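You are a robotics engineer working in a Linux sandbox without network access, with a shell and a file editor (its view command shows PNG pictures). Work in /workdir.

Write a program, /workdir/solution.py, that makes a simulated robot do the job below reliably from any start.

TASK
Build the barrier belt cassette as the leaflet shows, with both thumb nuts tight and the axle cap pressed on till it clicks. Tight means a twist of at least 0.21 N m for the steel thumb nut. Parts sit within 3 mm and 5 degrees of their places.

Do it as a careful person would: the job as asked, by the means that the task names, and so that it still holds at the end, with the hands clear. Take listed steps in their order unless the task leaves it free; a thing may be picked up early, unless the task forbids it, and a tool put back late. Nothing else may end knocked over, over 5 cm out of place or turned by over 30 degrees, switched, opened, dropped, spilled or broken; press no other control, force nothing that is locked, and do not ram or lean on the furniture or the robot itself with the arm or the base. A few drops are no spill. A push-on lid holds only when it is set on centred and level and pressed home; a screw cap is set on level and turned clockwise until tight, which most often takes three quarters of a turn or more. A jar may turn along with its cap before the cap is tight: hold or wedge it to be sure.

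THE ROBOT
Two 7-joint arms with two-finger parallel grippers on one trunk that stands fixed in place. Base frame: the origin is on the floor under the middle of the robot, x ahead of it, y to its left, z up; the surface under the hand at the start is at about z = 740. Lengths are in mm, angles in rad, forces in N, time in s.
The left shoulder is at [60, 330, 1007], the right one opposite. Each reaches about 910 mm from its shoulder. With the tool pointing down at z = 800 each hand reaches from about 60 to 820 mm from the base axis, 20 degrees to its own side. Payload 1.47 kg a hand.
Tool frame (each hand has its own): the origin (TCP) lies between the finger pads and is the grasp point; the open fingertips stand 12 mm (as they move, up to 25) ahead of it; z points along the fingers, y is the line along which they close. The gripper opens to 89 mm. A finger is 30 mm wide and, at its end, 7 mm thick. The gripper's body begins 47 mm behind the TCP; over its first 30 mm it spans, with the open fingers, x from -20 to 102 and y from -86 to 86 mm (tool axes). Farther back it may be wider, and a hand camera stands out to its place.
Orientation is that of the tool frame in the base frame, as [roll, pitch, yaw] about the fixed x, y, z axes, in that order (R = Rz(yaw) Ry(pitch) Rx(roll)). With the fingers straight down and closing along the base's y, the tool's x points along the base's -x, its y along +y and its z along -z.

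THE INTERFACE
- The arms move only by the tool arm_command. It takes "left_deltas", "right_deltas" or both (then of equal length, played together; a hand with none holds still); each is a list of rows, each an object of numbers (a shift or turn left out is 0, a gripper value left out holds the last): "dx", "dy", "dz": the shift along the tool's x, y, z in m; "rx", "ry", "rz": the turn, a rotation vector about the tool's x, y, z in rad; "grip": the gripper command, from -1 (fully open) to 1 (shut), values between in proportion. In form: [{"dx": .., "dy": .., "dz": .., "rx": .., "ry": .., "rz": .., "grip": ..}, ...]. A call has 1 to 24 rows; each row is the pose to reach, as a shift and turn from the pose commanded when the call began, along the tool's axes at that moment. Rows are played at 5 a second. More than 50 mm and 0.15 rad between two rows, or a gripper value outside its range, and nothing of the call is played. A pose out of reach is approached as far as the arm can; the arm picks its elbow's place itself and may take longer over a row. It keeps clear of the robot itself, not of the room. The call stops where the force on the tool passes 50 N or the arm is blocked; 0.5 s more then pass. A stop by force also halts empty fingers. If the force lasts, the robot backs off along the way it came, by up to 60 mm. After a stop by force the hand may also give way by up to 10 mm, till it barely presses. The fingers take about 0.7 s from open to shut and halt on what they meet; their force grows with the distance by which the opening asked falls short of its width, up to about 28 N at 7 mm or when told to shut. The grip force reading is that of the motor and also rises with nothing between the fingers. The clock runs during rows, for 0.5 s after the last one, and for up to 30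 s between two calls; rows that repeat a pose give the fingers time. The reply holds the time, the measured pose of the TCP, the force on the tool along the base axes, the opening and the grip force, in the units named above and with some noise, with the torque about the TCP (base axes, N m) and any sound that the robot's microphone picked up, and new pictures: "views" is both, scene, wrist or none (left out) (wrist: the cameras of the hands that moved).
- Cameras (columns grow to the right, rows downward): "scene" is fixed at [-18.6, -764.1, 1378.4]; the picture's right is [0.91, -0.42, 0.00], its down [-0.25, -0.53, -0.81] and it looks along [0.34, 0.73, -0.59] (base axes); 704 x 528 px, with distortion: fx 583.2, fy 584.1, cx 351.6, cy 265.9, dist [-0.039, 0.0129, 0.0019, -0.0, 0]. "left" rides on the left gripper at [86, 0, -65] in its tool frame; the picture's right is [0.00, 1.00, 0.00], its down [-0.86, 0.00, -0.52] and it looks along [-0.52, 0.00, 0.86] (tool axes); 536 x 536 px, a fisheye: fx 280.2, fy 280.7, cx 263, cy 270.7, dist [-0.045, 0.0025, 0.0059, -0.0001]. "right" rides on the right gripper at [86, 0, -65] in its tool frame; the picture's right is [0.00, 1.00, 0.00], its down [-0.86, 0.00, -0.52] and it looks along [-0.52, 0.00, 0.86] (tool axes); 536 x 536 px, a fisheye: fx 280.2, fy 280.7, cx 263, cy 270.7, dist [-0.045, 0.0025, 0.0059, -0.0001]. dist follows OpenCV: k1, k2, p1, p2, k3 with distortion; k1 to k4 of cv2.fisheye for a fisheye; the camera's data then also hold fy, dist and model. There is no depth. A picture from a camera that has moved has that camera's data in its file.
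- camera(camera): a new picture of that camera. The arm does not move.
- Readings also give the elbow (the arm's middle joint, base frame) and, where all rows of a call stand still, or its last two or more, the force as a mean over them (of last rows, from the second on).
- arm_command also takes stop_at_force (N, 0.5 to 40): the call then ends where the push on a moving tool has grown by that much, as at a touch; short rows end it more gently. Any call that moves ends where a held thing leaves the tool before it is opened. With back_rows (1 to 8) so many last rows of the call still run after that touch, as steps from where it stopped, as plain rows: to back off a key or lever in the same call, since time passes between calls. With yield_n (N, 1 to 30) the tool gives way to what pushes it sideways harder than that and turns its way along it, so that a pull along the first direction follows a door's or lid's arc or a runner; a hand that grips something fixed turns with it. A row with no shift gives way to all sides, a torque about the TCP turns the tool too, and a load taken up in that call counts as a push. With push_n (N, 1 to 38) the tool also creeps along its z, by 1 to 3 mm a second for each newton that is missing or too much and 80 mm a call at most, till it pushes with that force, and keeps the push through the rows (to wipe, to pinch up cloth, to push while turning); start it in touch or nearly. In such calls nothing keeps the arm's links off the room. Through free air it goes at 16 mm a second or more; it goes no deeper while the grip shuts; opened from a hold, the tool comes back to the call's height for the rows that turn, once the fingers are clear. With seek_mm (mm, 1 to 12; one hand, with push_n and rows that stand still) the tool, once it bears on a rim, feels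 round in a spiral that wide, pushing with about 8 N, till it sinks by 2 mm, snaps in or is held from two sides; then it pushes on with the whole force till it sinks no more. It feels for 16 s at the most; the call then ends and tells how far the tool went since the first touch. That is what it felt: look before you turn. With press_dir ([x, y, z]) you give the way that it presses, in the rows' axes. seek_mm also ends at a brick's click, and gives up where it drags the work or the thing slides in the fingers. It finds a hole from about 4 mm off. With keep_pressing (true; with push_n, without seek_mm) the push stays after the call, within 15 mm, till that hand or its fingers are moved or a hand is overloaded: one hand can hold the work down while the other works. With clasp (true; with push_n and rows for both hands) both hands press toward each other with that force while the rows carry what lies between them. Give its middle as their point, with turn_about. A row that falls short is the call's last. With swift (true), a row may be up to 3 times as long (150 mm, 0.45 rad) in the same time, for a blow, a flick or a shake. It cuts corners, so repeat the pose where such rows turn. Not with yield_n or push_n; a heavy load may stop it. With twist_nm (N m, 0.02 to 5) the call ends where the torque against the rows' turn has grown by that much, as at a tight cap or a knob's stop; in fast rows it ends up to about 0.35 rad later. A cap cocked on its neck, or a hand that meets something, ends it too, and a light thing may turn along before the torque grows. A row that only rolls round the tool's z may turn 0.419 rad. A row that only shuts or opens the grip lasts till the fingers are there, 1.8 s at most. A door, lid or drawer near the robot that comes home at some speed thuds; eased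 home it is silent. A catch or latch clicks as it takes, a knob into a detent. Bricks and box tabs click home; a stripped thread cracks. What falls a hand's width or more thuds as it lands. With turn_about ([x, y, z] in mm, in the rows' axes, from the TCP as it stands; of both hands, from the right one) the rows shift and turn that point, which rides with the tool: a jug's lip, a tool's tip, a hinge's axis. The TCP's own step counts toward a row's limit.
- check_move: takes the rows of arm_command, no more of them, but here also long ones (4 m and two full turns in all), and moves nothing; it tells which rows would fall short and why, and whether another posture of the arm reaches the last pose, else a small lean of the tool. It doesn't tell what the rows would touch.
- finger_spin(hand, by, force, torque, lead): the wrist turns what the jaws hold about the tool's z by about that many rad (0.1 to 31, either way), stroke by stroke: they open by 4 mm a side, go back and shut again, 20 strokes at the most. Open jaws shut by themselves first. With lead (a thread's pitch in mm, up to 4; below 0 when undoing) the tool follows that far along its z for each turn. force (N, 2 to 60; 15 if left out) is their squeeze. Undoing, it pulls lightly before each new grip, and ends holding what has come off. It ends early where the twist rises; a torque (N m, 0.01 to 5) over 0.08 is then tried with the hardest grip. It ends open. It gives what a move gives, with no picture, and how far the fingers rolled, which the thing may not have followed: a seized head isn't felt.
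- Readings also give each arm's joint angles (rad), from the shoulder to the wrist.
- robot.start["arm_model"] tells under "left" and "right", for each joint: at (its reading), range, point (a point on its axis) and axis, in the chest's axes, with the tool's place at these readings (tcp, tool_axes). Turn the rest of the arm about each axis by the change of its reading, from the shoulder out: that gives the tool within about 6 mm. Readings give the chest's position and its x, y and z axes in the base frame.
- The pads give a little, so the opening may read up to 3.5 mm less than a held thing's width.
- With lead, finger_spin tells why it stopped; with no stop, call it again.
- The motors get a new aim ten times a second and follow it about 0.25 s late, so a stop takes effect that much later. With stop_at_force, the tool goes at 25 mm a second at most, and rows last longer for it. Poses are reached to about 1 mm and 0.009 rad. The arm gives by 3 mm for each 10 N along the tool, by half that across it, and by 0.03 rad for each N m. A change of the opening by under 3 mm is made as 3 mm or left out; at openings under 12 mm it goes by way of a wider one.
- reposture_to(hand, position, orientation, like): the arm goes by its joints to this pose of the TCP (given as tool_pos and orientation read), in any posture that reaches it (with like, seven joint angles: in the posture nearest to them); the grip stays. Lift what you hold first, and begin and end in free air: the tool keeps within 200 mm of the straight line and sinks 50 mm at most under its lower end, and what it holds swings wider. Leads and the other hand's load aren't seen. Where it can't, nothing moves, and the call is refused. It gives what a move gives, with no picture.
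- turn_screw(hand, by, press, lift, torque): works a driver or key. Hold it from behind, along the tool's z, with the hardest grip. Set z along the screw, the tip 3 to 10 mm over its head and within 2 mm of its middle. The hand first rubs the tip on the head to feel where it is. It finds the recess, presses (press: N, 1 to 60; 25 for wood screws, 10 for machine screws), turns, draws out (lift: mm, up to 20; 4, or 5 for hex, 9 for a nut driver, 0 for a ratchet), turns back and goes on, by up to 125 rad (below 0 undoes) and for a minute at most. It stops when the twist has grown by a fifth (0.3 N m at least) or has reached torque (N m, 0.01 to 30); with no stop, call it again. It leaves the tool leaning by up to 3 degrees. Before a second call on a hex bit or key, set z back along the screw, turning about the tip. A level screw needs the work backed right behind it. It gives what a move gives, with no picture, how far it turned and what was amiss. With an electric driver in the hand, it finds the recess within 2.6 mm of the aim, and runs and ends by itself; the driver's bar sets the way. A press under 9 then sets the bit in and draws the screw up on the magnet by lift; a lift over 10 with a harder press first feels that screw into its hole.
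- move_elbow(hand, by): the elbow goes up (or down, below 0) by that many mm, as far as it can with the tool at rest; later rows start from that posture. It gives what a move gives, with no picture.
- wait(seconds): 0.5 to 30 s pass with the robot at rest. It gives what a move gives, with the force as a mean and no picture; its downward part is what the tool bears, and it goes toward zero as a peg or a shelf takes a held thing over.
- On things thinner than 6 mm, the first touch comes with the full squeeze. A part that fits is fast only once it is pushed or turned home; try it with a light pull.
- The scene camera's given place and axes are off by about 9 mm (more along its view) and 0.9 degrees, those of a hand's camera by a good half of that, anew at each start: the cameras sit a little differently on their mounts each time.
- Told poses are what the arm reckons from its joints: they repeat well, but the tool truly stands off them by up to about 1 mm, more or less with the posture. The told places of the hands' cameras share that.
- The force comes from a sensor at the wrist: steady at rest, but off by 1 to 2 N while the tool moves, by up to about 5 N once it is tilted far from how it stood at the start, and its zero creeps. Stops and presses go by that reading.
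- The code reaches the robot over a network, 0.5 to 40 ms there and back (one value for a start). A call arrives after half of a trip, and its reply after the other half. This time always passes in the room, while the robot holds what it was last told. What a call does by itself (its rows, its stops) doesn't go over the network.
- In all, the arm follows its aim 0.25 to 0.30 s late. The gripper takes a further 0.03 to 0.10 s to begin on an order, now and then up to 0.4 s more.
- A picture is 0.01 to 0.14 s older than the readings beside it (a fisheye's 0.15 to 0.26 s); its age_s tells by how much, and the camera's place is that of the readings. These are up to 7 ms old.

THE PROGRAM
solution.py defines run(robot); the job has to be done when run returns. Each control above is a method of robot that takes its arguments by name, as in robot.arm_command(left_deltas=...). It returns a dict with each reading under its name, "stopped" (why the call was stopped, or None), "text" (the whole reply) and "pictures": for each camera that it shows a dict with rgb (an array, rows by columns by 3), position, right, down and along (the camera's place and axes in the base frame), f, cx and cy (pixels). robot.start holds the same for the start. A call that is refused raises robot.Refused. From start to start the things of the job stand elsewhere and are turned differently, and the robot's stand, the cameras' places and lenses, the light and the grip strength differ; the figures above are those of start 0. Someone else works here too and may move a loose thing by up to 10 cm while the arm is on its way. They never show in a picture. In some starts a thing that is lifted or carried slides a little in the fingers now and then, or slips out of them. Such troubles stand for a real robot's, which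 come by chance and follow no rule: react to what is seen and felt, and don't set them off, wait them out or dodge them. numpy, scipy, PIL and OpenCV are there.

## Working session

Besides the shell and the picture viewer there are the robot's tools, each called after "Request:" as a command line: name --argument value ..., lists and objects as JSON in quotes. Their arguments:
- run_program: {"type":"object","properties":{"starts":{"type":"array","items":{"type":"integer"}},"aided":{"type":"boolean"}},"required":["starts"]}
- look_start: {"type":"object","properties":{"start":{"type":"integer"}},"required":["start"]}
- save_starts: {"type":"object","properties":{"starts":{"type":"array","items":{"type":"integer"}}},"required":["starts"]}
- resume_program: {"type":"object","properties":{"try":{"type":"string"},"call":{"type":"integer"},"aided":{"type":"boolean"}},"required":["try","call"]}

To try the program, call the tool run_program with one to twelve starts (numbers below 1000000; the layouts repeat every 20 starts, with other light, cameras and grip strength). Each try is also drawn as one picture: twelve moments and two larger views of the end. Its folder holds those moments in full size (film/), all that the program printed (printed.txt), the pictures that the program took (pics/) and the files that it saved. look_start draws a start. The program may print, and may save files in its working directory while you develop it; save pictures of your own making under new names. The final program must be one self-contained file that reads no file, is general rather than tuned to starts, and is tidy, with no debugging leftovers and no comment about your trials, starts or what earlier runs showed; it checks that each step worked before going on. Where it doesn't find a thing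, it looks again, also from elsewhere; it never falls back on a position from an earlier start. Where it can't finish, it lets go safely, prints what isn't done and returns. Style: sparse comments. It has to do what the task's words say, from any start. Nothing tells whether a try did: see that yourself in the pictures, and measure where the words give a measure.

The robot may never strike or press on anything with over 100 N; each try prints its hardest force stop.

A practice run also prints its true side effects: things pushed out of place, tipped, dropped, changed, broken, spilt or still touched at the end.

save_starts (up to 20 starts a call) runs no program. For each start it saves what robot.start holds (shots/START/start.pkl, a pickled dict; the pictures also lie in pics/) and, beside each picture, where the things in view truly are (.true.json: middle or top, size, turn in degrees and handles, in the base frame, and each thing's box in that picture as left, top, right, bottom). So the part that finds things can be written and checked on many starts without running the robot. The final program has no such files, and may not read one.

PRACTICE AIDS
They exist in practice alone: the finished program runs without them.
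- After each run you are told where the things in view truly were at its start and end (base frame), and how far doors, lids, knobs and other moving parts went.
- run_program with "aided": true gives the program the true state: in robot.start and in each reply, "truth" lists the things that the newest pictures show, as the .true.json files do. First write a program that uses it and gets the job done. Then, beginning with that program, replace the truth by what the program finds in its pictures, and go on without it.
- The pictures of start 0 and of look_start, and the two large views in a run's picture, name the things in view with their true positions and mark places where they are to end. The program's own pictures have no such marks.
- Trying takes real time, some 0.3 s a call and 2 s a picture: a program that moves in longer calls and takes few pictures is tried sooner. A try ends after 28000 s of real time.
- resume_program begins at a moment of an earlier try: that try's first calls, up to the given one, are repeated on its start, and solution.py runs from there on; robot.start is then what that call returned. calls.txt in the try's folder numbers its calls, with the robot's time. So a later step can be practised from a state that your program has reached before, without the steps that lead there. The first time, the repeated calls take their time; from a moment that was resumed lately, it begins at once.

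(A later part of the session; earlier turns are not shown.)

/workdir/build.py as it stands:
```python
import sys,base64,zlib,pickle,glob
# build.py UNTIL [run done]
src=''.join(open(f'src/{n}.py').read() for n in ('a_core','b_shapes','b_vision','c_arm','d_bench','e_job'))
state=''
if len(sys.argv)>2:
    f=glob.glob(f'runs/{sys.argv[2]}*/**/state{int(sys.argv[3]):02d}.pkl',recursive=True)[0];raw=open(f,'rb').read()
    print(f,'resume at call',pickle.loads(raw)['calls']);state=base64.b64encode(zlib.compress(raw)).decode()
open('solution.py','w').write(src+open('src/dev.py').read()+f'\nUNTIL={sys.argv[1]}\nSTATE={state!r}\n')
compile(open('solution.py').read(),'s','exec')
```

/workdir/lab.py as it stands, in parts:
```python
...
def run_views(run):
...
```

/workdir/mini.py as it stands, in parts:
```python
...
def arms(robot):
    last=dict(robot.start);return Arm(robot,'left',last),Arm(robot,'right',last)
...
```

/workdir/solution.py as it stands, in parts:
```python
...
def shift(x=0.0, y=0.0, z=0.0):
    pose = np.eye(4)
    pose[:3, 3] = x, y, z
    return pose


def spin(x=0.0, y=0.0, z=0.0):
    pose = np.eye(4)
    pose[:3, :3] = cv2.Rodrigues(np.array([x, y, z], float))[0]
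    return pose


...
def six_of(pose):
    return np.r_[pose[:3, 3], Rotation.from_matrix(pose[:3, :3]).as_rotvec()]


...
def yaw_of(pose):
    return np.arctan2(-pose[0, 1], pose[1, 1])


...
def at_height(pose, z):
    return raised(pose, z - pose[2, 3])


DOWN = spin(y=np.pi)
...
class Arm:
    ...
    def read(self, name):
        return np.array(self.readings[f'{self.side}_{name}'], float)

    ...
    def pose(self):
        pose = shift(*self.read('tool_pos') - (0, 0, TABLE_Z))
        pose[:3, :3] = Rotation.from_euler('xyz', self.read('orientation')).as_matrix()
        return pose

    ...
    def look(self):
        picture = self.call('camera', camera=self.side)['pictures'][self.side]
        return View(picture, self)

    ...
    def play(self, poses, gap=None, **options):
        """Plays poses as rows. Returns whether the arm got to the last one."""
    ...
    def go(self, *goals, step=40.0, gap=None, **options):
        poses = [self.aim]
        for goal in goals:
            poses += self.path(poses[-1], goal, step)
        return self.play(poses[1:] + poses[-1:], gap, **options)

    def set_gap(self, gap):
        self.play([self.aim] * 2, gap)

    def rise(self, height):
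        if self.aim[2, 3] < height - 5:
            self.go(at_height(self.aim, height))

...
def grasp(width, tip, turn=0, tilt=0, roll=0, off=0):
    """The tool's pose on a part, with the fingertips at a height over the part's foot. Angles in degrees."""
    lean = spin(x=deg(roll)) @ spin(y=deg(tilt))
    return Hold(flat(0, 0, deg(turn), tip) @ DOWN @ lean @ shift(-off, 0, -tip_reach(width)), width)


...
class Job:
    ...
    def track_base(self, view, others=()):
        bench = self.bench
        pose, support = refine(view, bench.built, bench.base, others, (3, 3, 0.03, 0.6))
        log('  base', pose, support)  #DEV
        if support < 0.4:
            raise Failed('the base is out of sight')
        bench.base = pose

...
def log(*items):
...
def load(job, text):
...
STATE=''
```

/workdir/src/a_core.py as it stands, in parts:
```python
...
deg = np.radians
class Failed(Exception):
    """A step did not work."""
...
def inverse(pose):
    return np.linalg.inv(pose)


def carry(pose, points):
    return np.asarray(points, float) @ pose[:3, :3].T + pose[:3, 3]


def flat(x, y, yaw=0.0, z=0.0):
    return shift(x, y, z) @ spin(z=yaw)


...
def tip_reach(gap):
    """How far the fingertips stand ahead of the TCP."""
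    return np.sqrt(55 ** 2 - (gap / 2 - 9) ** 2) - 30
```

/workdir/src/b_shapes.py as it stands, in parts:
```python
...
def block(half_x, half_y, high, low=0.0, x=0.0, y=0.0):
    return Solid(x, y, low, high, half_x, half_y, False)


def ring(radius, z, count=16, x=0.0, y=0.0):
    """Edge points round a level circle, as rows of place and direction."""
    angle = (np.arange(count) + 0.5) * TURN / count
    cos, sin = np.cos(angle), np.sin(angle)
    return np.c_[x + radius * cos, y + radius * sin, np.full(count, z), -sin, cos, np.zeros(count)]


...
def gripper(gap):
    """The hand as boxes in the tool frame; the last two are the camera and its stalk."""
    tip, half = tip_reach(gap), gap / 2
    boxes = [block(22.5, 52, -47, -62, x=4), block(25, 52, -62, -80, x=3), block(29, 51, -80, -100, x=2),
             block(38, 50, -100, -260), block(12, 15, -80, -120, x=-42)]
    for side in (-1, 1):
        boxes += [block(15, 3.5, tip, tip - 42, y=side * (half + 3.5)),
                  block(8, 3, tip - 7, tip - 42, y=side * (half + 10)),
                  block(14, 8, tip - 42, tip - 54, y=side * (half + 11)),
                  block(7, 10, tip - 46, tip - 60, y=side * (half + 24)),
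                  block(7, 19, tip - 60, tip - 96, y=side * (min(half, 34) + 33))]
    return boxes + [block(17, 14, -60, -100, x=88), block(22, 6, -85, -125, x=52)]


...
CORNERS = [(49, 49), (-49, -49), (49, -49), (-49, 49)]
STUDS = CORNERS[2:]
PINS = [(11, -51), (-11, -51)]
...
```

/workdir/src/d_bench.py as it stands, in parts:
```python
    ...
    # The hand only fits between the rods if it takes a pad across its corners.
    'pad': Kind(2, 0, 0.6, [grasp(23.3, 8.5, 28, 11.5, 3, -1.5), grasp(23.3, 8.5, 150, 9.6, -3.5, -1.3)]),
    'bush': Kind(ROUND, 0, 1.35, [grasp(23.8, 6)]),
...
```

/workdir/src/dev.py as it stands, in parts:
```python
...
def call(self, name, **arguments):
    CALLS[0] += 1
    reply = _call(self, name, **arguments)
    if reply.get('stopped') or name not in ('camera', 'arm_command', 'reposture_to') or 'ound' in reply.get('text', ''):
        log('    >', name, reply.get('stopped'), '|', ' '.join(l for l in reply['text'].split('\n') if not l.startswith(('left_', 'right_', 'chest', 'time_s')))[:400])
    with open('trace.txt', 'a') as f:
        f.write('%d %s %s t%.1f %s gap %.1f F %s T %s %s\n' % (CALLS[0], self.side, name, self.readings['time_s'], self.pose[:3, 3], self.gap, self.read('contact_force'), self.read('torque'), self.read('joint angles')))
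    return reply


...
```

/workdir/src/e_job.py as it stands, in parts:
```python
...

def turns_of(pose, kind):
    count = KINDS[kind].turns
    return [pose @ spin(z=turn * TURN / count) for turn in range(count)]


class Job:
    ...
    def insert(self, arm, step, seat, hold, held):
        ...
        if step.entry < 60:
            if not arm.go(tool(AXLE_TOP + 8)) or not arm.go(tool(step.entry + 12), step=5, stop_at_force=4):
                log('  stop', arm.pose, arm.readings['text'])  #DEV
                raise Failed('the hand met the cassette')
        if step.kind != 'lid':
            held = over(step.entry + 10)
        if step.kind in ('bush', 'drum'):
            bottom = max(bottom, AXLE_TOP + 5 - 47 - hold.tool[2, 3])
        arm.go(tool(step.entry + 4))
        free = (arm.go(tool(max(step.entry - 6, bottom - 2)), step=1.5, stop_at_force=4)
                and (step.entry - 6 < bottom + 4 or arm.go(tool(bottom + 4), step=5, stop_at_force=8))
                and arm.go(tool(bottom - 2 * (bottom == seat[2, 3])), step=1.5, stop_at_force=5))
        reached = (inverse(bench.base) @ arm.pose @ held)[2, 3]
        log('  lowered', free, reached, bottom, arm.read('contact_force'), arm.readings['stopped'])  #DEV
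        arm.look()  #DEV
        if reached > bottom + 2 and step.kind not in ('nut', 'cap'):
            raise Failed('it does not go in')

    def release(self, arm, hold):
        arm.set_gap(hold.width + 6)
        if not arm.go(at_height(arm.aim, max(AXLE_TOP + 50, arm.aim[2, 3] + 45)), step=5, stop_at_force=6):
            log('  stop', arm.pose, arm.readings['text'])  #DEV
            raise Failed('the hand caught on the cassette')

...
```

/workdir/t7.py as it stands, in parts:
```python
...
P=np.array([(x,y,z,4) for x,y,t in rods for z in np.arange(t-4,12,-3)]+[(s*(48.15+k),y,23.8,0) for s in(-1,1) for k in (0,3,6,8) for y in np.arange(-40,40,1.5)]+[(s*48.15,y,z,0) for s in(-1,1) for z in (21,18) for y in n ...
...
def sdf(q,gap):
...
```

View /workdir/v/c1.png

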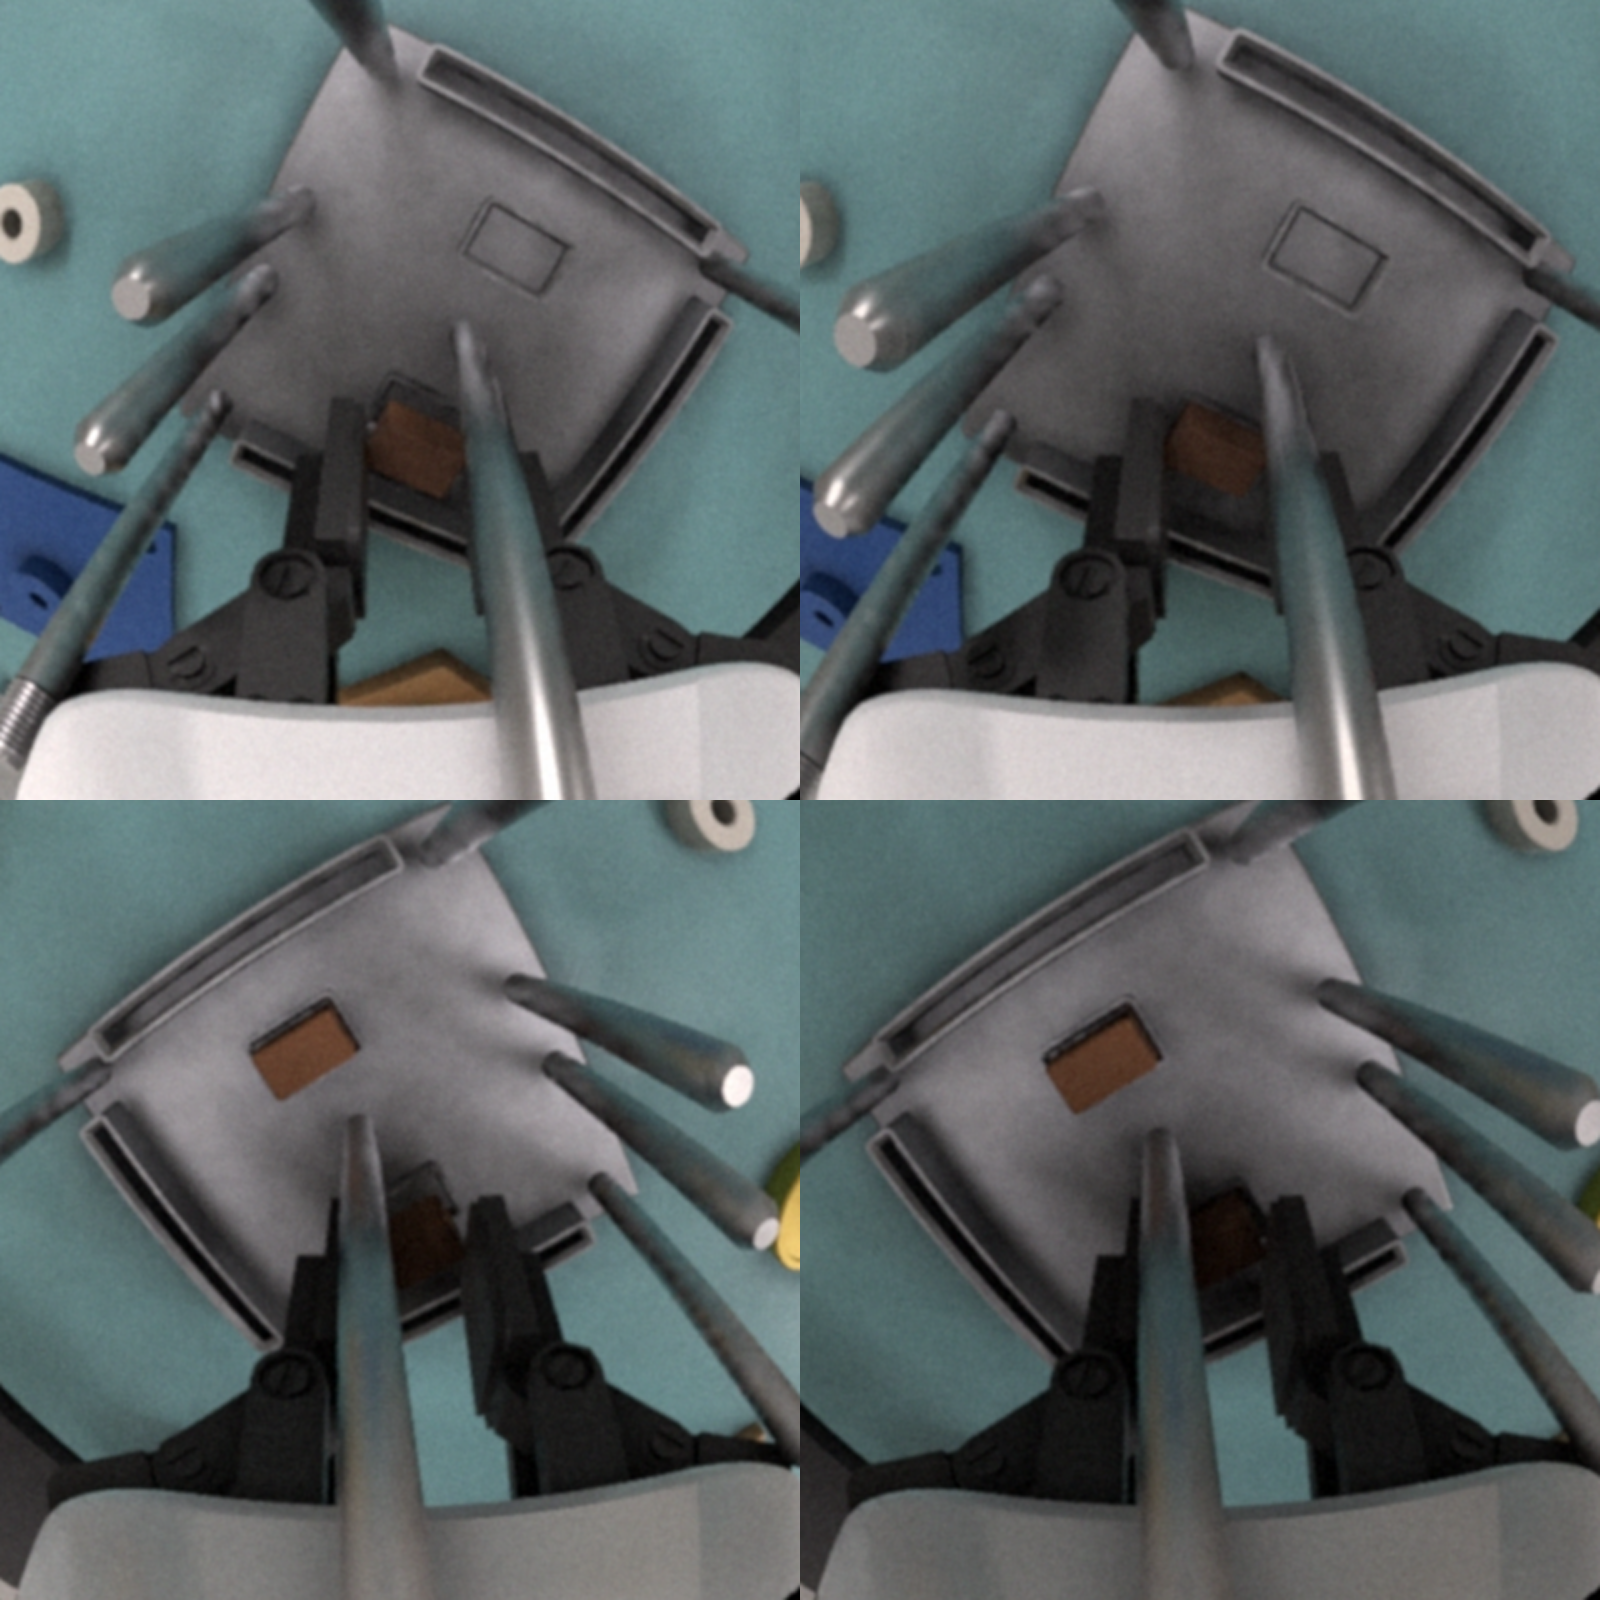

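```bash
cd /workdir && cat > t9.py <<'E'
from t7 import *
V=run_views('008')
for call,base in ((62,flat(385,30.9,deg(91.2))),(65,flat(385,30.9,deg(91.2))),(87,flat(385.5,30.6,deg(91.2))),(90,flat(385.5,30.6,deg(91.2)))):
    v=V[call];T=inverse(base)@v.hand
    q=carry(inverse(T),P[:,:3]);D={k:(d-P[:,3]) for k,d in sdf(q,23.2).items()}
    print(call,T[:3,3])
    for k,d in D.items():
        for xy in {tuple(p) for p in P[(d<5)&(P[:,3]>0),:2].tolist()}:
            m=(P[:,0]==xy[0])&(P[:,1]==xy[1]);i=np.where(m)[0][d[m].argmin()]
            print('   ',k,xy,P[i,2],round(d[i],1),q[i])
        m=P[:,3]==0
        if d[m].min()<5: print('   ',k,'slot',d[m].min().round(1))
E
python3 t9.py; python3 - <<'E'
import cv2
im=cv2.imread('/workdir/runs/008_start0/film.png');print(im.shape)
E
ls runs/008_start0/film
```

```text
62 [26.43  1.25 57.5 ]
    body (49.0, -49.0) 116.0 2.2 [ 13.92 -58.21 -53.61]
    body (0.0, 0.0) 113.0 4.1 [ 34.55   7.93 -50.24]
    fing (0.0, 0.0) 35.0 0.4 [19.28 12.33 26.13]
    link (49.0, -49.0) 98.0 -0.6 [ 10.4  -57.19 -35.99]
65 [26.64  1.64 44.3 ]
    body (49.0, -49.0) 101.0 2.4 [ 13.81 -58.36 -51.79]
    body (49.0, 49.0) 110.0 2.2 [-27.8   27.96 -74.19]
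    body (0.0, 0.0) 101.0 4.3 [ 35.04   7.6  -51.4 ]
    fing (0.0, 0.0) 23.0 0.9 [19.93 12.01 25.  ]
    fing slot 2.7
    link (49.0, -49.0) 83.0 -0.6 [ 10.33 -57.35 -34.16]
87 [-26.33   3.65  58.6 ]
    body (0.0, 0.0) 116.0 3.5 [ 34.43  -6.43 -52.67]
    fing (0.0, 0.0) 35.0 1.6 [ 20.25 -11.34  26.92]
    link (-49.0, -49.0) 98.0 1.8 [ 12.71  59.24 -34.18]
90 [-25.73   3.44  49.9 ]
    body (-49.0, -49.0) 107.0 4.3 [ 14.81  60.23 -52.01]
    body (-49.0, 49.0) 122.0 2.9 [-29.59 -23.95 -79.79]
    body (0.0, 0.0) 107.0 2.6 [ 33.52  -6.49 -52.62]
    box (-49.0, 49.0) 122.0 5.0 [-29.59 -23.95 -79.79]
    fing (0.0, 0.0) 26.0 1.2 [ 19.74 -11.08  27.07]
    fing slot 3.3
    link (-49.0, -49.0) 89.0 0.8 [ 11.74  59.21 -34.3 ]
(1000, 1280, 3)
00_0s.png
01_12s.png
02_25s.png
03_37s.png
04_48s.png
05_59s.png
06_78s.png
07_88s.png
08_103s.png
09_116s.png
10_133s.png
11_144s.png
```

```bash
cd /workdir && python3 build.py 4 008 0 && cat >> solution.py <<'E'

def run(robot):
    job = Job(robot); load(job, STATE); b = job.bench; arm = job.arms[1]
    arm.rise(230); arm.set_gap(23.2)
    stud = lambda: b.base @ shift(49, -49)
    groups = [(180, [(x, y) for y in (0, 15, 24, 34) for x in (-22, -24, -26, -28.5, -32, -38)]),
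              (180, [(12, y) for y in (-54, -56, -58, -61)] + [(0, -62), (0, -68), (22, -54), (22, -57), (-15, -54)]),
              (0, [(x, y) for y in (0, 9, 20) for x in (29.5, 31.5, 33.5, 36, 40)])]
    for yaw, spots in groups:
        T = lambda x, y, z: stud() @ spin(z=deg(yaw)) @ DOWN @ shift(-x, -y, -126 - z)
        arm.go(at_height(T(*spots[0], 0), 200)); job.track_base(arm.look())
        for x, y in spots:
            top = -38 if abs(y) < 40 else -15
            arm.go(T(x, y, top))
            free = arm.go(T(x, y, -93), step=3, stop_at_force=3)
            at = carry(inverse(arm.pose) @ stud(), (0, 0, 126))
            log('probe', (x, y), free, at, arm.pose[:3, :3].T @ arm.read('contact_force'))
            arm.go(T(x, y, top))
        arm.go(at_height(arm.aim, 200)); job.track_base(arm.look())
E
```

```text
runs/008_start0/state00.pkl resume at call 43
```

Request:
resume_program --try "008_start0" --call 43

```text
start 0: the program ran to its end; ended at 378 s after 167 calls; force stops 0; side effects: none; picture: runs/009_start0/film.png
truly, at the start (base frame, mm): cassette base middle [385.0, 31.0, 809.0], turned 91.0 degrees; nylon bush middle [538.0, -150.0, 747.0], turned 128.0 degrees; nylon bush middle [516.0, 63.0, 747.0], turned 29.0 degrees; spring drum middle [519.0, -84.0, 747.0], turned 174.0 degrees; red belt spool middle [249.0, -76.0, 765.0], turned -55.0 degrees; brake pad middle [316.0, -426.0, 747.0], turned 177.0 degrees; brake pad middle [464.0, -430.0, 747.0], turned -71.0 degrees; corner pillar middle [293.0, 305.0, 799.0], turned -112.0 degrees; corner pillar middle [272.0, 254.0, 799.0], turned -112.0 degrees; corner pillar middle [348.0, 282.0, 799.0], turned -112.0 degrees; corner pillar middle [328.0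, 231.0, 799.0], turned -112.0 degrees; belt roller middle [252.0, 203.0, 796.0], turned -112.0 degrees; belt roller middle [307.0, 180.0, 796.0], turned -112.0 degrees; wall panel middle [437.0, -256.0, 798.0], turned 1.0 degrees; wall panel middle [437.0, -306.0, 798.0], turned 1.0 degrees; wall panel middle [438.0, -356.0, 798.0], turned 1.0 degrees
truly, at the end (base frame, mm): cassette base middle [387.0, 29.0, 809.0], turned 90.0 degrees; nylon bush middle [538.0, -150.0, 747.0], turned 128.0 degrees; nylon bush middle [516.0, 63.0, 747.0], turned 29.0 degrees; spring drum middle [519.0, -84.0, 747.0], turned 174.0 degrees; red belt spool middle [249.0, -76.0, 765.0], turned -55.0 degrees; brake pad middle [316.0, -426.0, 747.0], turned 177.0 degrees; brake pad middle [464.0, -430.0, 747.0], turned -71.0 degrees; corner pillar middle [293.0, 305.0, 799.0], turned -112.0 degrees; corner pillar middle [272.0, 254.0, 799.0], turned -112.0 degrees; corner pillar middle [348.0, 282.0, 799.0], turned -112.0 degrees; corner pillar middle [328.0, 231.0, 799.0], turned -112.0 degrees; belt roller middle [252.0, 203.0, 796.0], turned -112.0 degrees; belt roller middle [307.0, 180.0, 796.0], turned -112.0 degrees; wall panel middle [437.0, -256.0, 798.0], turned 1.0 degrees; wall panel middle [437.0, -306.0, 798.0], turned 1.0 degrees; wall panel middle [438.0, -356.0, 798.0], turned 1.0 degrees
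```

```bash
cd /workdir && grep -E "probe|base" runs/009_start0/log.txt
```

```text
[47]   base (385.6 31.1 -0.3 @90.8) 0.85
[49] probe (-22, 0) False [-21.12   0.08 -47.95] [0.2 0.3 0.2]
[52] probe (-24, 0) False [-25.72  -0.3  -72.27] [1.5  0.43 0.28]
[55] probe (-26, 0) False [-24.98  -0.24 -67.9 ] [0.2 0.3 0. ]
[58] probe (-28.5, 0) False [-29.27  -0.17 -82.26] [ 0.29  0.7  -0.6 ]
[61] probe (-32, 0) False [-32.27  -0.42 -82.25] [ 0.4   0.21 -0.3 ]
[64] probe (-38, 0) False [-36.91   0.21 -82.33] [ 0.6   0.31 -0.2 ]
[67] probe (-22, 15) False [-23.46  14.87 -58.8 ] [0.4  0.21 0.1 ]
[70] probe (-24, 15) False [-23.59  15.05 -58.24] [0.19 0.3  0.1 ]
[73] probe (-26, 15) False [-26.79  14.21 -76.69] [0.2 0.3 0.2]
[76] probe (-28.5, 15) False [-27.6   14.65 -83.08] [ 0.4   0.01 -0.3 ]
[79] probe (-32, 15) False [-31.77  15.04 -82.1 ] [ 0.5   0.31 -0.6 ]
[82] probe (-38, 15) False [-38.23  15.27 -82.4 ] [ 0.4   0.21 -0.2 ]
[85] probe (-22, 24) False [-22.94  23.64 -59.64] [0.7  0.31 0.1 ]
[88] probe (-24, 24) False [-23.76  24.21 -65.8 ] [0.4 0.4 0. ]
[91] probe (-26, 24) False [-25.45  24.43 -75.89] [0.4 0.2 0.1]
[94] probe (-28.5, 24) True [-28.57  24.22 -93.24] [0.4  0.11 0.3 ]
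[97] probe (-32, 24) True [-31.97  23.49 -93.18] [0.49 0.51 0.4 ]
[100] probe (-38, 24) True [-38.05  24.08 -93.26] [ 0.4  -0.09  0.2 ]
[103] probe (-22, 34) False [-22.43  34.19 -62.18] [ 0.7   0.21 -0.1 ]
[106] probe (-24, 34) False [-24.95  33.24 -76.52] [ 2.31 -0.77 -0.2 ]
[109] probe (-26, 34) True [-26.29  34.55 -92.89] [0.4  0.31 0.3 ]
[112] probe (-28.5, 34) True [-28.16  33.77 -92.58] [0.29 0.61 0.2 ]
[115] probe (-32, 34) True [-32.38  34.5  -92.97] [0.39 0.41 0.3 ]
[118] probe (-38, 34) True [-37.73  34.01 -93.43] [0.19 0.6  0.2 ]
[121]   base (386.4 29.1 -0.3 @89.7) 0.74
[123]   base (386.3 29.1 -0.1 @89.8) 0.82
[126] probe (12, -54) False [ 12.11 -53.86 -87.67] [ 0.   0.9 -0.3]
[130] probe (12, -56) False [ 12.06 -56.66 -86.82] [ 0.3  0.5 -0. ]
[134] probe (12, -58) False [ 12.02 -57.83 -87.24] [ 0.3  0.3 -0.2]
[138] probe (12, -61) False [ 11.4  -61.01 -87.28] [0.2 0.3 0.1]
[141] probe (0, -62) False [  0.9  -62.95 -40.92] [0.6 0.8 0.1]
[145] probe (0, -68) False [ -0.36 -67.85 -87.14] [ 0.5  0.4 -0. ]
[149] probe (22, -54) False [ 21.65 -54.12 -87.38] [0.1 0.1 0.3]
[153] probe (22, -57) False [ 21.91 -57.59 -87.22] [ 0.1  0.3 -0.3]
[157] probe (-15, -54) True [-14.7  -53.55 -93.29] [0.2 0.2 0.2]
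[160]   base (385.9 30.2 -0.6 @90.0) 0.79
[163]   base (386.4 29.2 -0.0 @90.2) 0.86
[165] probe (29.5, 0) False [ 30.03  -0.26 -47.37] [-0.5  0.1 -0. ]
[168] probe (31.5, 0) False [ 30.99   0.58 -47.26] [-0.3 -0.2 -0. ]
[171] probe (33.5, 0) False [ 34.39  -0.14 -86.06] [-0.7 -0.1 -0. ]
[174] probe (36, 0) True [ 35.49  -0.06 -93.36] [-0.3 -0.6  0.2]
[177] probe (40, 0) True [ 39.59   0.19 -92.66] [-0.2 -0.3  0.1]
[180] probe (29.5, 9) False [ 28.74   9.07 -47.35] [-0.2 -0.6 -0.1]
[183] probe (31.5, 9) False [ 32.59   8.81 -66.97] [-0.2 -0.2  0. ]
[186] probe (33.5, 9) False [ 33.96   9.58 -82.58] [-1.   0.4  0.3]
[189] probe (36, 9) True [ 35.81   9.72 -92.95] [ 0.1 -0.1  0.3]
[192] probe (40, 9) True [ 39.47   8.97 -93.27] [-0.4 -0.3  0.3]
[195] probe (29.5, 20) False [ 29.42  20.25 -47.24] [ 0.1 -0.2  0.2]
[198] probe (31.5, 20) False [ 31.1   19.93 -48.22] [-0.8 -0.1 -0.1]
[201] probe (33.5, 20) False [ 33.69  19.77 -80.64] [-0.1 -0.1  0. ]
[204] probe (36, 20) True [ 35.96  20.3  -93.07] [-0.3 -0.2 -0. ]
[207] probe (40, 20) True [ 39.82  19.73 -92.99] [-0.3 -0.6 -0.1]
[210]   base (387.1 28.6 0.1 @89.7) 0.83
```

```bash
cd /workdir && cat > t7.py <<'E'
from lab import *
from scipy.optimize import differential_evolution
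rods=[(0,0,138)]+[(x,y,126 if (x,y) in STUDS else 114) for x,y in CORNERS]+[(x,y,96) for x,y in PINS]
P=np.array([(x,y,z,4) for x,y,t in rods for z in np.arange(t-3,12,-3)]+[(s*(48.15+k),y,23.8,0) for s in(-1,1) for k in (0,3,6,8) for y in np.arange(-40,40,1.5)]+[(s*48.15,y,z,0) for s in(-1,1) for z in (21,18) for y in np.arange(-40,40,1.5)])
def rb(q,c,h,r):
    o=np.abs(q-c)-(np.array(h)-r);return np.linalg.norm(o.clip(0),axis=1)+o.max(1).clip(None,0)-r
def sdf(q,gap):
    tip=tip_reach(gap);half=gap/2;z=q[:,2]
    lo=np.interp(-z,[47,77,96,120],[-18,-24.5,-28,-31]);hi=np.interp(-z,[47,67,84,120],[27.5,29,31,33])
    o=np.c_[np.abs(q[:,0]-(lo+hi)/2)-(hi-lo)/2,np.abs(q[:,1])-50,z+47]+3
    D={'body':np.linalg.norm(o.clip(0),axis=1)+o.max(1).clip(None,0)-3,'box':rb(q,(-38,0,-100),(16,21.5,19),0)}
    a=q.copy();a[:,1]=abs(a[:,1])
    D['fing']=rb(a,(0,half+3.5,tip-21),(15,3.5,21),0);D['back']=rb(a,(0,half+10,tip-24.5),(8,3,17.5),0)
    D['knuck']=rb(a,(0,half+11,tip-55),(14,8,15),2);D['link']=np.minimum(rb(a,(0,half+24,tip-53),(7,10,7),0),rb(a,(0,half+33,tip-78),(6.5,19,18),0))
    return D
def tool(sx,x,z0,up):
    phi,tilt,off,roll=x
    w=12*abs(np.sin(deg(phi)))+20*abs(np.cos(deg(phi)))
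    return flat(25*sx,0,deg(phi),z0+up)@DOWN@spin(x=deg(roll))@spin(y=deg(tilt))@shift(-off,0,-tip_reach(w)),w
def per(sx,x,z0,up):
    T,w=tool(sx,x,z0,up);q=carry(inverse(T),P[:,:3])
    return {k:(d-P[:,3]) for k,d in sdf(q,w+1).items()}
def cost(x,*a): return -min(d.min() for d in per(a[0],x,*a[1:]).values())
if __name__=='__main__':
  for z0,up in ((12,8.5),(13.5,9),(14,10.5)):
    for sx in (1,-1):
        for c in (31,149,211,329):
            r=differential_evolution(cost,[(c-16,c+16),(-18,18),(-10,10),(-8,8)],args=(sx,z0,up),maxiter=40,popsize=12,seed=1,tol=.001,polish=False)
            D=per(sx,r.x,z0,up)
            if r.fun<0.5: print(z0,up,sx,r.x.round(1),round(-r.fun,1),{k:(float(d.min().round(1)),*P[d.argmin(),:2].astype(int).tolist()) for k,d in D.items() if d.min()<-r.fun+1})
E
python3 t7.py
```

```text
12 8.5 1 [29.5  9.7 -1.3  7.9] 1.7 {'body': (1.7, 49, 49), 'box': (1.8, 49, 49), 'fing': (1.7, 48, -10), 'link': (1.8, 49, -49)}
12 8.5 1 [138.8  -7.5   0.3  -5. ] -0.3 {'body': (-0.3, 49, 49), 'fing': (-0.3, 48, 5), 'back': (0.6, 48, 14), 'link': (-0.3, -11, -51)}
12 8.5 1 [217.4 -10.5   1.2   6.4] 0.1 {'body': (0.1, 49, -49), 'fing': (0.1, 48, -7)}
12 8.5 -1 [38.6 -9.8  1.1  7.1] -0.1 {'body': (-0.1, -49, 49), 'fing': (-0.1, -48, 6), 'link': (-0.1, -11, -51)}
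12 8.5 -1 [146.4   9.5  -1.1  -0.6] 0.8 {'body': (0.8, -49, 49), 'box': (1.0, -49, 49), 'fing': (0.8, -48, -8)}
12 8.5 -1 [319.9  -8.5   0.5  -4.7] -0.2 {'body': (0.3, -49, -49), 'box': (-0.2, 0, 0), 'fing': (-0.2, -48, -4), 'back': (0.8, -48, -14)}
13.5 9 1 [28.8 10.4 -1.5  2.6] 1.8 {'body': (1.8, 49, 49), 'fing': (1.8, 48, -10), 'link': (1.8, 49, -49)}
13.5 9 1 [141.   -9.    0.7  -5.3] -0.1 {'body': (-0.1, 49, 49), 'box': (0.6, 0, 0), 'fing': (-0.1, 48, 5), 'link': (0.2, -11, -51)}
13.5 9 1 [220.2  -8.6   0.4   4.8] -0.1 {'body': (-0.1, 49, -49), 'box': (-0.0, 0, 0), 'fing': (-0.1, 48, -4)}
13.5 9 -1 [38.5 -9.7  0.8  7.3] -0.0 {'body': (0.0, -49, 49), 'fing': (-0.0, 0, 0), 'link': (-0.0, -11, -51)}
13.5 9 -1 [147.2   9.7  -1.4  -0.7] 1.0 {'body': (1.0, 0, 0), 'box': (1.5, -49, 49), 'fing': (1.0, -48, -8)}
13.5 9 -1 [319.8  -8.2   0.4  -4.8] -0.1 {'body': (0.0, -49, -49), 'box': (0.0, 0, 0), 'fing': (-0.1, -48, -4)}
14 10.5 1 [29.2 10.2 -1.2  7.9] 2.1 {'body': (2.1, 49, 49), 'fing': (2.1, 48, -10), 'link': (2.1, 49, -49)}
14 10.5 1 [138.8  -8.2   0.2  -5.5] 0.0 {'fing': (0.0, 48, 5), 'link': (0.1, -11, -51)}
14 10.5 1 [217.3 -10.6   0.8   5.5] 0.5 {'body': (0.5, 49, 49), 'box': (1.0, 0, 0), 'fing': (0.5, 48, -7)}
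14 10.5 1 [316.2  10.9   0.2   5.4] -0.3 {'body': (-0.2, 49, 49), 'fing': (-0.3, 48, 2), 'link': (-0.3, -11, -51)}
14 10.5 -1 [38.7 -9.6  0.7  5.4] 0.2 {'body': (0.2, -49, 49), 'box': (1.0, 0, 0), 'fing': (0.2, 0, 0), 'link': (0.2, -11, -51)}
14 10.5 -1 [148.1   9.5  -1.2  -0.7] 1.3 {'body': (1.3, 0, 0), 'box': (2.2, -49, 49), 'fing': (1.3, 0, 0)}
14 10.5 -1 [223.8  11.    0.2  -5.4] -0.3 {'body': (-0.2, -49, 49), 'fing': (-0.3, -48, 3), 'link': (-0.3, 11, -51)}
14 10.5 -1 [319.8  -8.9   0.4  -4.9] 0.1 {'body': (0.5, -49, 49), 'box': (0.3, 0, 0), 'fing': (0.1, -48, -4)}
```

```bash
cd /workdir && python3 build.py 4 008 0 && cat >> solution.py <<'E'

def run(robot):
    job = Job(robot); load(job, STATE); b = job.bench; arm = job.arms[1]
    arm.rise(230); arm.set_gap(23.2)
    for sx, h in ((1, grasp(23.3, 9, 29, 10.2, 4, -1.4)), (-1, grasp(23.3, 9, 147, 9.6, -0.7, -1.3))):
        T = lambda z, a=0, c=0: b.base @ shift(25 * sx, 0, z) @ spin(z=yaw_of(h.tool)) @ shift(z=9) @ spin(deg(a), deg(c), 0) @ shift(z=-9) @ spin(z=-yaw_of(h.tool)) @ h.tool
        arm.go(T(165)); job.track_base(arm.look())
        arm.go(T(146)); log('down', arm.go(T(26), step=5, stop_at_force=3)); job.track_base(arm.look())
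        log('down', arm.go(T(12.5), step=1.5, stop_at_force=3), arm.read('contact_force'))
        for a, c in ((0, 1), (0, -1), (1, 0), (-1, 0)):
            arm.go(T(12.5)); arm.play([arm.aim] * 3); zero = arm.read('contact_force')
            for k in np.arange(0.4, 4.5, 0.4) * (1.5 if a else 1):
                arm.play([T(12.5, a * k, c * k)] * 4)
                f = arm.pose[:3, :3].T @ (arm.read('contact_force') - zero)
                if np.linalg.norm(f) > 1.0:
                    break
            log('lean', sx, (a, c), k, f, six_of(inverse(T(12.5)) @ arm.pose) * (1, 1, 1, 57.3, 57.3, 57.3), repr((inverse(b.base) @ arm.pose)[:3].round(4).tolist()))
            arm.go(T(12.5)); job.track_base(arm.look())
        arm.go(T(165), step=5, stop_at_force=5)
E
```

```text
runs/008_start0/state00.pkl resume at call 43
```

Request:
resume_program --try "008_start0" --call 43

```text
start 0: the program ran to its end; ended at 201 s after 95 calls; force stops 0; side effects: none; picture: runs/010_start0/film.png
truly, at the start (base frame, mm): cassette base middle [385.0, 31.0, 809.0], turned 91.0 degrees; nylon bush middle [538.0, -150.0, 747.0], turned 128.0 degrees; nylon bush middle [516.0, 63.0, 747.0], turned 29.0 degrees; spring drum middle [519.0, -84.0, 747.0], turned 174.0 degrees; red belt spool middle [249.0, -76.0, 765.0], turned -55.0 degrees; brake pad middle [316.0, -426.0, 747.0], turned 177.0 degrees; brake pad middle [464.0, -430.0, 747.0], turned -71.0 degrees; corner pillar middle [293.0, 305.0, 799.0], turned -112.0 degrees; corner pillar middle [272.0, 254.0, 799.0], turned -112.0 degrees; corner pillar middle [348.0, 282.0, 799.0], turned -112.0 degrees; corner pillar middle [328.0, 231.0, 799.0], turned -112.0 degrees; belt roller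 middle [252.0, 203.0, 796.0], turned -112.0 degrees; belt roller middle [307.0, 180.0, 796.0], turned -112.0 degrees; wall panel middle [437.0, -256.0, 798.0], turned 1.0 degrees; wall panel middle [437.0, -306.0, 798.0], turned 1.0 degrees; wall panel middle [438.0, -356.0, 798.0], turned 1.0 degrees
truly, at the end (base frame, mm): cassette base middle [385.0, 31.0, 809.0], turned 91.0 degrees; nylon bush middle [538.0, -150.0, 747.0], turned 128.0 degrees; nylon bush middle [516.0, 63.0, 747.0], turned 29.0 degrees; spring drum middle [519.0, -84.0, 747.0], turned 174.0 degrees; red belt spool middle [249.0, -76.0, 765.0], turned -55.0 degrees; brake pad middle [316.0, -426.0, 747.0], turned 177.0 degrees; brake pad middle [464.0, -430.0, 747.0], turned -71.0 degrees; corner pillar middle [293.0, 305.0, 799.0], turned -112.0 degrees; corner pillar middle [272.0, 254.0, 799.0], turned -112.0 degrees; corner pillar middle [348.0, 282.0, 799.0], turned -112.0 degrees; corner pillar middle [328.0, 231.0, 799.0], turned -112.0 degrees; belt roller middle [252.0, 203.0, 796.0], turned -112.0 degrees; belt roller middle [307.0, 180.0, 796.0], turned -112.0 degrees; wall panel middle [437.0, -256.0, 798.0], turned 1.0 degrees; wall panel middle [437.0, -306.0, 798.0], turned 1.0 degrees; wall panel middle [438.0, -356.0, 798.0], turned 1.0 degrees
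```

```bash
cd /workdir && cat > t9.py <<'E'
from t7 import *
for l in open(glob.glob('runs/010*')[0]+'/log.txt'):
    if '    >' in l: continue
    print(l.split('[[')[0].rstrip())
    if '[[' in l:
        T=np.vstack([eval(l[l.index('[['):]),[0,0,0,1]])
        q=carry(inverse(T),P[:,:3]);D={k:(d-P[:,3]) for k,d in sdf(q,23.2).items()}
        print('        ',[(k,float(d.min().round(1)),P[d.argmin(),:2].astype(int).tolist(),q[d.argmin()].round(1).tolist()) for k,d in D.items() if d.min()<1])
E
python3 t9.py
```

```text
[47]   base (385.3 31.0 0.4 @90.9) 0.79
[50] down True
[51]   base (385.2 30.8 0.2 @90.9) 0.73
[52] down True [ 0.5  0.1 -0.2]
[59] lean 1 (0, 1) 2.00 [2.49 0.35 0.71] [ 0.03 -0.08  0.04  0.07  1.73 -0.27]
         [('body', -0.7, [49, 49], [-27.2, 24.8, -73.9]), ('fing', 1.0, [0, 0], [19.8, 12.1, 26.1])]
[61]   base (385.1 30.5 0.0 @90.8) 0.68
[67] lean 1 (0, -1) 1.60 [-2.15  1.02 -1.41] [ 0.31  0.51 -0.14 -0.11 -1.56  0.31]
         [('body', 0.8, [0, 0], [32.4, 6.1, -48.9]), ('link', 0.1, [49, -49], [10.6, -59.4, -35.4])]
[69]   base (385.2 30.3 0.5 @90.9) 0.70
[78] lean 1 (1, 0) 4.20 [ 0.14  0.99 -0.07] [ 0.33 -1.62  0.46 -4.25 -0.23 -0.72]
         [('body', 0.2, [49, -49], [18.7, -54.2, -75.3])]
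[80]   base (385.2 30.2 0.3 @90.9) 0.69
[93] lean 1 (-1, 0) 6.60 [-0.25  0.44 -0.03] [0.2  2.63 0.18 6.71 0.17 1.1 ]
         [('body', 0.7, [49, 49], [-28.9, 14.1, -75.4])]
[95]   base (384.9 30.8 -0.1 @90.9) 0.71
[99]   base (385.0 30.1 0.4 @90.8) 0.84
[102] down True
[103]   base (385.2 30.1 0.2 @90.8) 0.83
[104] down True [ 0.1  0.3 -0.1]
[109] lean -1 (0, 1) 1.20 [ 2.63 -0.21 -0.02] [ 0.26  0.31  0.34 -0.21  0.88  0.16]
         [('body', -0.3, [-49, 49], [-29.5, -26.7, -84.2]), ('fing', 0.2, [0, 0], [19.1, -14.0, 25.7])]
[111]   base (385.2 29.6 0.3 @90.9) 0.72
[115] lean -1 (0, -1) 0.80 [-1.52  1.03  0.17] [-0.15  0.02 -0.06  0.23 -0.66 -0.06]
         [('body', 0.5, [0, 0], [31.9, -12.8, -48.4]), ('fing', 1.0, [-48, -7], [-16.0, 18.6, 20.5])]
[117]   base (385.1 29.6 0.3 @90.8) 0.74
[128] lean -1 (1, 0) 5.40 [ 0.76  0.37 -0.55] [-0.21 -2.17 -0.21 -5.27 -0.04 -0.79]
         [('body', 0.1, [-49, 49], [-30.0, -17.3, -85.0]), ('box', -8.0, [-49, 49], [-30.0, -17.3, -85.0])]
[130]   base (385.7 30.0 0.3 @90.9) 0.74
[134] lean -1 (-1, 0) 1.20 [-0.   -1.84 -0.5 ] [-0.18  0.2  -0.3   1.01  0.08  0.13]
         [('body', -0.1, [-49, -49], [20.4, 53.9, -62.2])]
[136]   base (385.5 29.4 0.6 @90.8) 0.73
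```

```bash
cd /workdir && python3 - <<'E'
s=open('t7.py').read()
s=s.replace("[47,77,96,120],[-18,-24.5,-28,-31]","[47,74,84,120],[-18,-23.6,-26,-31]").replace("[27.5,29,31,33]","[28.4,29,31,33]").replace("-50,z+47]+3","-50.4,z+47]+2").replace("clip(None,0)-3,'box':rb(q,(-38,0,-100),(16,21.5,19),0)","clip(None,0)-2,'box':rb(q,(-38,0,-101),(16,13.3,19),0)")
s=s.replace("{k:(d-P[:,3]) for k,d in sdf(q,w+1).items()}","{k:(d-P[:,3])*(2 if k in('fing','back') else 1) for k,d in sdf(q,w+1).items()}")
s=s.replace("((12,8.5),(13.5,9),(14,10.5))","((13.3,9),(13.3,10))").replace("(-8,8)]","(-5,5)]").replace("r.fun<0.5","r.fun<-0.3")
open('t7.py','w').write(s)
E
python3 t7.py
```

```text
13.3 9 1 [32.  11.2 -1.4  1.8] 2.3 {'body': (2.3, 49, 49), 'fing': (2.3, 48, -8)}
13.3 9 1 [217.7  -9.9   0.9   1.3] 0.6 {'body': (0.6, 49, -49), 'box': (0.6, 0, 0), 'fing': (0.6, 48, -5)}
13.3 9 -1 [146.9   9.3  -0.2  -0.8] 0.6 {'body': (0.6, 0, 0), 'fing': (0.8, -48, -7)}
13.3 10 1 [32.  11.3 -1.4  1.9] 2.5 {'body': (2.5, 49, 49), 'fing': (2.5, 0, 0)}
13.3 10 1 [217.6  -9.9   0.7   1.4] 0.7 {'body': (0.7, 49, -49), 'box': (0.7, 0, 0), 'fing': (0.7, 48, -5)}
13.3 10 -1 [147.4   9.1   0.   -0.9] 0.8 {'body': (0.8, -49, 49), 'fing': (0.9, -48, -7)}
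```

```bash
cd /workdir && python3 - <<'E'
s=open('src/d_bench.py').read()
s=s.replace("[grasp(23.3, 8.5, 28, 11.5, 3, -1.5), grasp(23.3, 8.5, 150, 9.6, -3.5, -1.3)]","[grasp(23.3, 9.5, 32, 11, 1.8, -1.4), grasp(23.3, 10, 147, 9.1, -1.3, -0.3)]")
open('src/d_bench.py','w').write(s)
s=open('src/b_shapes.py').read()
s=s.replace("""block(22.5, 52, -47, -62, x=4), block(25, 52, -62, -80, x=3), block(29, 51, -80, -100, x=2),
             block(38, 50, -100, -260), block(12, 15, -80, -120, x=-42)]""","""block(24, 50.5, -47, -62, x=4), block(26, 50.5, -62, -80, x=3), block(29, 50.5, -80, -100, x=2),
             block(38, 50, -100, -260), block(12, 14, -82, -120, x=-42)]""")
open('src/b_shapes.py','w').write(s)
s=open('src/e_job.py').read()
a=s.index("        arm.go(tool(step.entry + 4))");b=s.index("    def release")
s=s[:a]+'''        def depth():
            return (inverse(bench.base) @ arm.pose @ held)[2, 3]

        inside = max(step.entry - 6, bottom + 1)
        for x, y in FEEL:
            arm.go(tool(step.entry + 3, x, y))
            free = arm.go(tool(inside - 0.5, x, y), step=1.5, stop_at_force=4)
            log('  enter', (x, y), free, depth(), arm.pose[:3, :3].T @ arm.read('contact_force'), arm.read('torque'))  #DEV
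            if depth() < inside + 1.2 or step.kind in ('nut', 'cap'):
                break
        else:
            raise Failed('it does not go in')
        if depth() > bottom + 3 and step.kind not in ('nut', 'cap'):
            free = (arm.go(tool(bottom + 4), step=5, stop_at_force=8)
                    and arm.go(tool(bottom - 2 * (bottom == seat[2, 3])), step=1.5, stop_at_force=5))
            log('  lowered', free, depth(), bottom, arm.pose[:3, :3].T @ arm.read('contact_force'))  #DEV
            if depth() > bottom + 2:
                raise Failed('it does not go in')
        arm.look()  #DEV

'''+s[b:]
s=s.replace("\n\n\ndef turns_of","\nFEEL = [(0, 0)] + [tuple(point[:2]) for radius in (0.9, 1.8) for point in ring(radius, 0, 4)]\n\n\ndef turns_of")
open('src/e_job.py','w').write(s)
s=open('src/dev.py').read()
s=s.replace("log('    >', name, reply.get('stopped'), '|', ' '.join(l for l in reply['text'].split('\\n') if not l.startswith(('left_', 'right_', 'chest', 'time_s')))[:400])","""text = ' '.join(l for l in reply['text'].split('\\n') if not l.startswith(('left_', 'right_', 'chest', 'time_s')) and 'joints allow' not in l and 'by as much as was asked; the comm' not in l)
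        if text.strip(): log('    >', name, text[:400])""")
open('src/dev.py','w').write(s)
E
python3 build.py 16 008 1
```

```text
runs/008_start0/state01.pkl resume at call 69
```

Request:
resume_program --try "008_start0" --call 69

```text
start 0: the program ran to its end; ended at 287 s after 116 calls; force stops 0; side effects: bc roller0 is still touched; bc roller1 is still touched; picture: runs/011_start0/film.png
truly, at the start (base frame, mm): cassette base middle [385.0, 31.0, 809.0], turned 91.0 degrees; nylon bush middle [538.0, -150.0, 747.0], turned 128.0 degrees; nylon bush middle [516.0, 63.0, 747.0], turned 29.0 degrees; spring drum middle [519.0, -84.0, 747.0], turned 174.0 degrees; red belt spool middle [249.0, -76.0, 765.0], turned -55.0 degrees; brake pad middle [316.0, -426.0, 747.0], turned 177.0 degrees; brake pad middle [464.0, -430.0, 747.0], turned -71.0 degrees; corner pillar middle [293.0, 305.0, 799.0], turned -112.0 degrees; corner pillar middle [272.0, 254.0, 799.0], turned -112.0 degrees; corner pillar middle [348.0, 282.0, 799.0], turned -112.0 degrees; corner pillar middle [328.0, 231.0, 799.0], turned -112.0 degrees; belt roller middle [252.0, 203.0, 796.0], turned -112.0 degrees; belt roller middle [307.0, 180.0, 796.0], turned -112.0 degrees; wall panel middle [437.0, -256.0, 798.0], turned 1.0 degrees; wall panel middle [437.0, -306.0, 798.0], turned 1.0 degrees; wall panel middle [438.0, -356.0, 798.0], turned 1.0 degrees
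truly, at the end (base frame, mm): cassette base middle [385.0, 31.0, 809.0], turned 91.0 degrees; nylon bush middle [538.0, -150.0, 747.0], turned 128.0 degrees; nylon bush middle [385.0, 31.0, 759.0], turned 58.0 degrees; spring drum middle [385.0, 31.0, 773.0], turned -51.0 degrees; red belt spool middle [249.0, -76.0, 765.0], turned -55.0 degrees; brake pad middle [385.0, 55.0, 759.0], turned 91.0 degrees; brake pad middle [385.0, 6.0, 759.0], turned 93.0 degrees; corner pillar middle [293.0, 305.0, 799.0], turned -112.0 degrees; corner pillar middle [272.0, 254.0, 799.0], turned -112.0 degrees; corner pillar middle [348.0, 282.0, 799.0], turned -112.0 degrees; corner pillar middle [328.0, 231.0, 799.0], turned -112.0 degrees; belt roller middle [437.0, 42.0, 796.0], turned 146.0 degrees; belt roller middle [437.0, 21.0, 816.0], turned -5.0 degrees; wall panel middle [437.0, -256.0, 798.0], turned 1.0 degrees; wall panel middle [437.0, -306.0, 798.0], turned 1.0 degrees; wall panel middle [438.0, -356.0, 798.0], turned 1.0 degrees
FAILED
```

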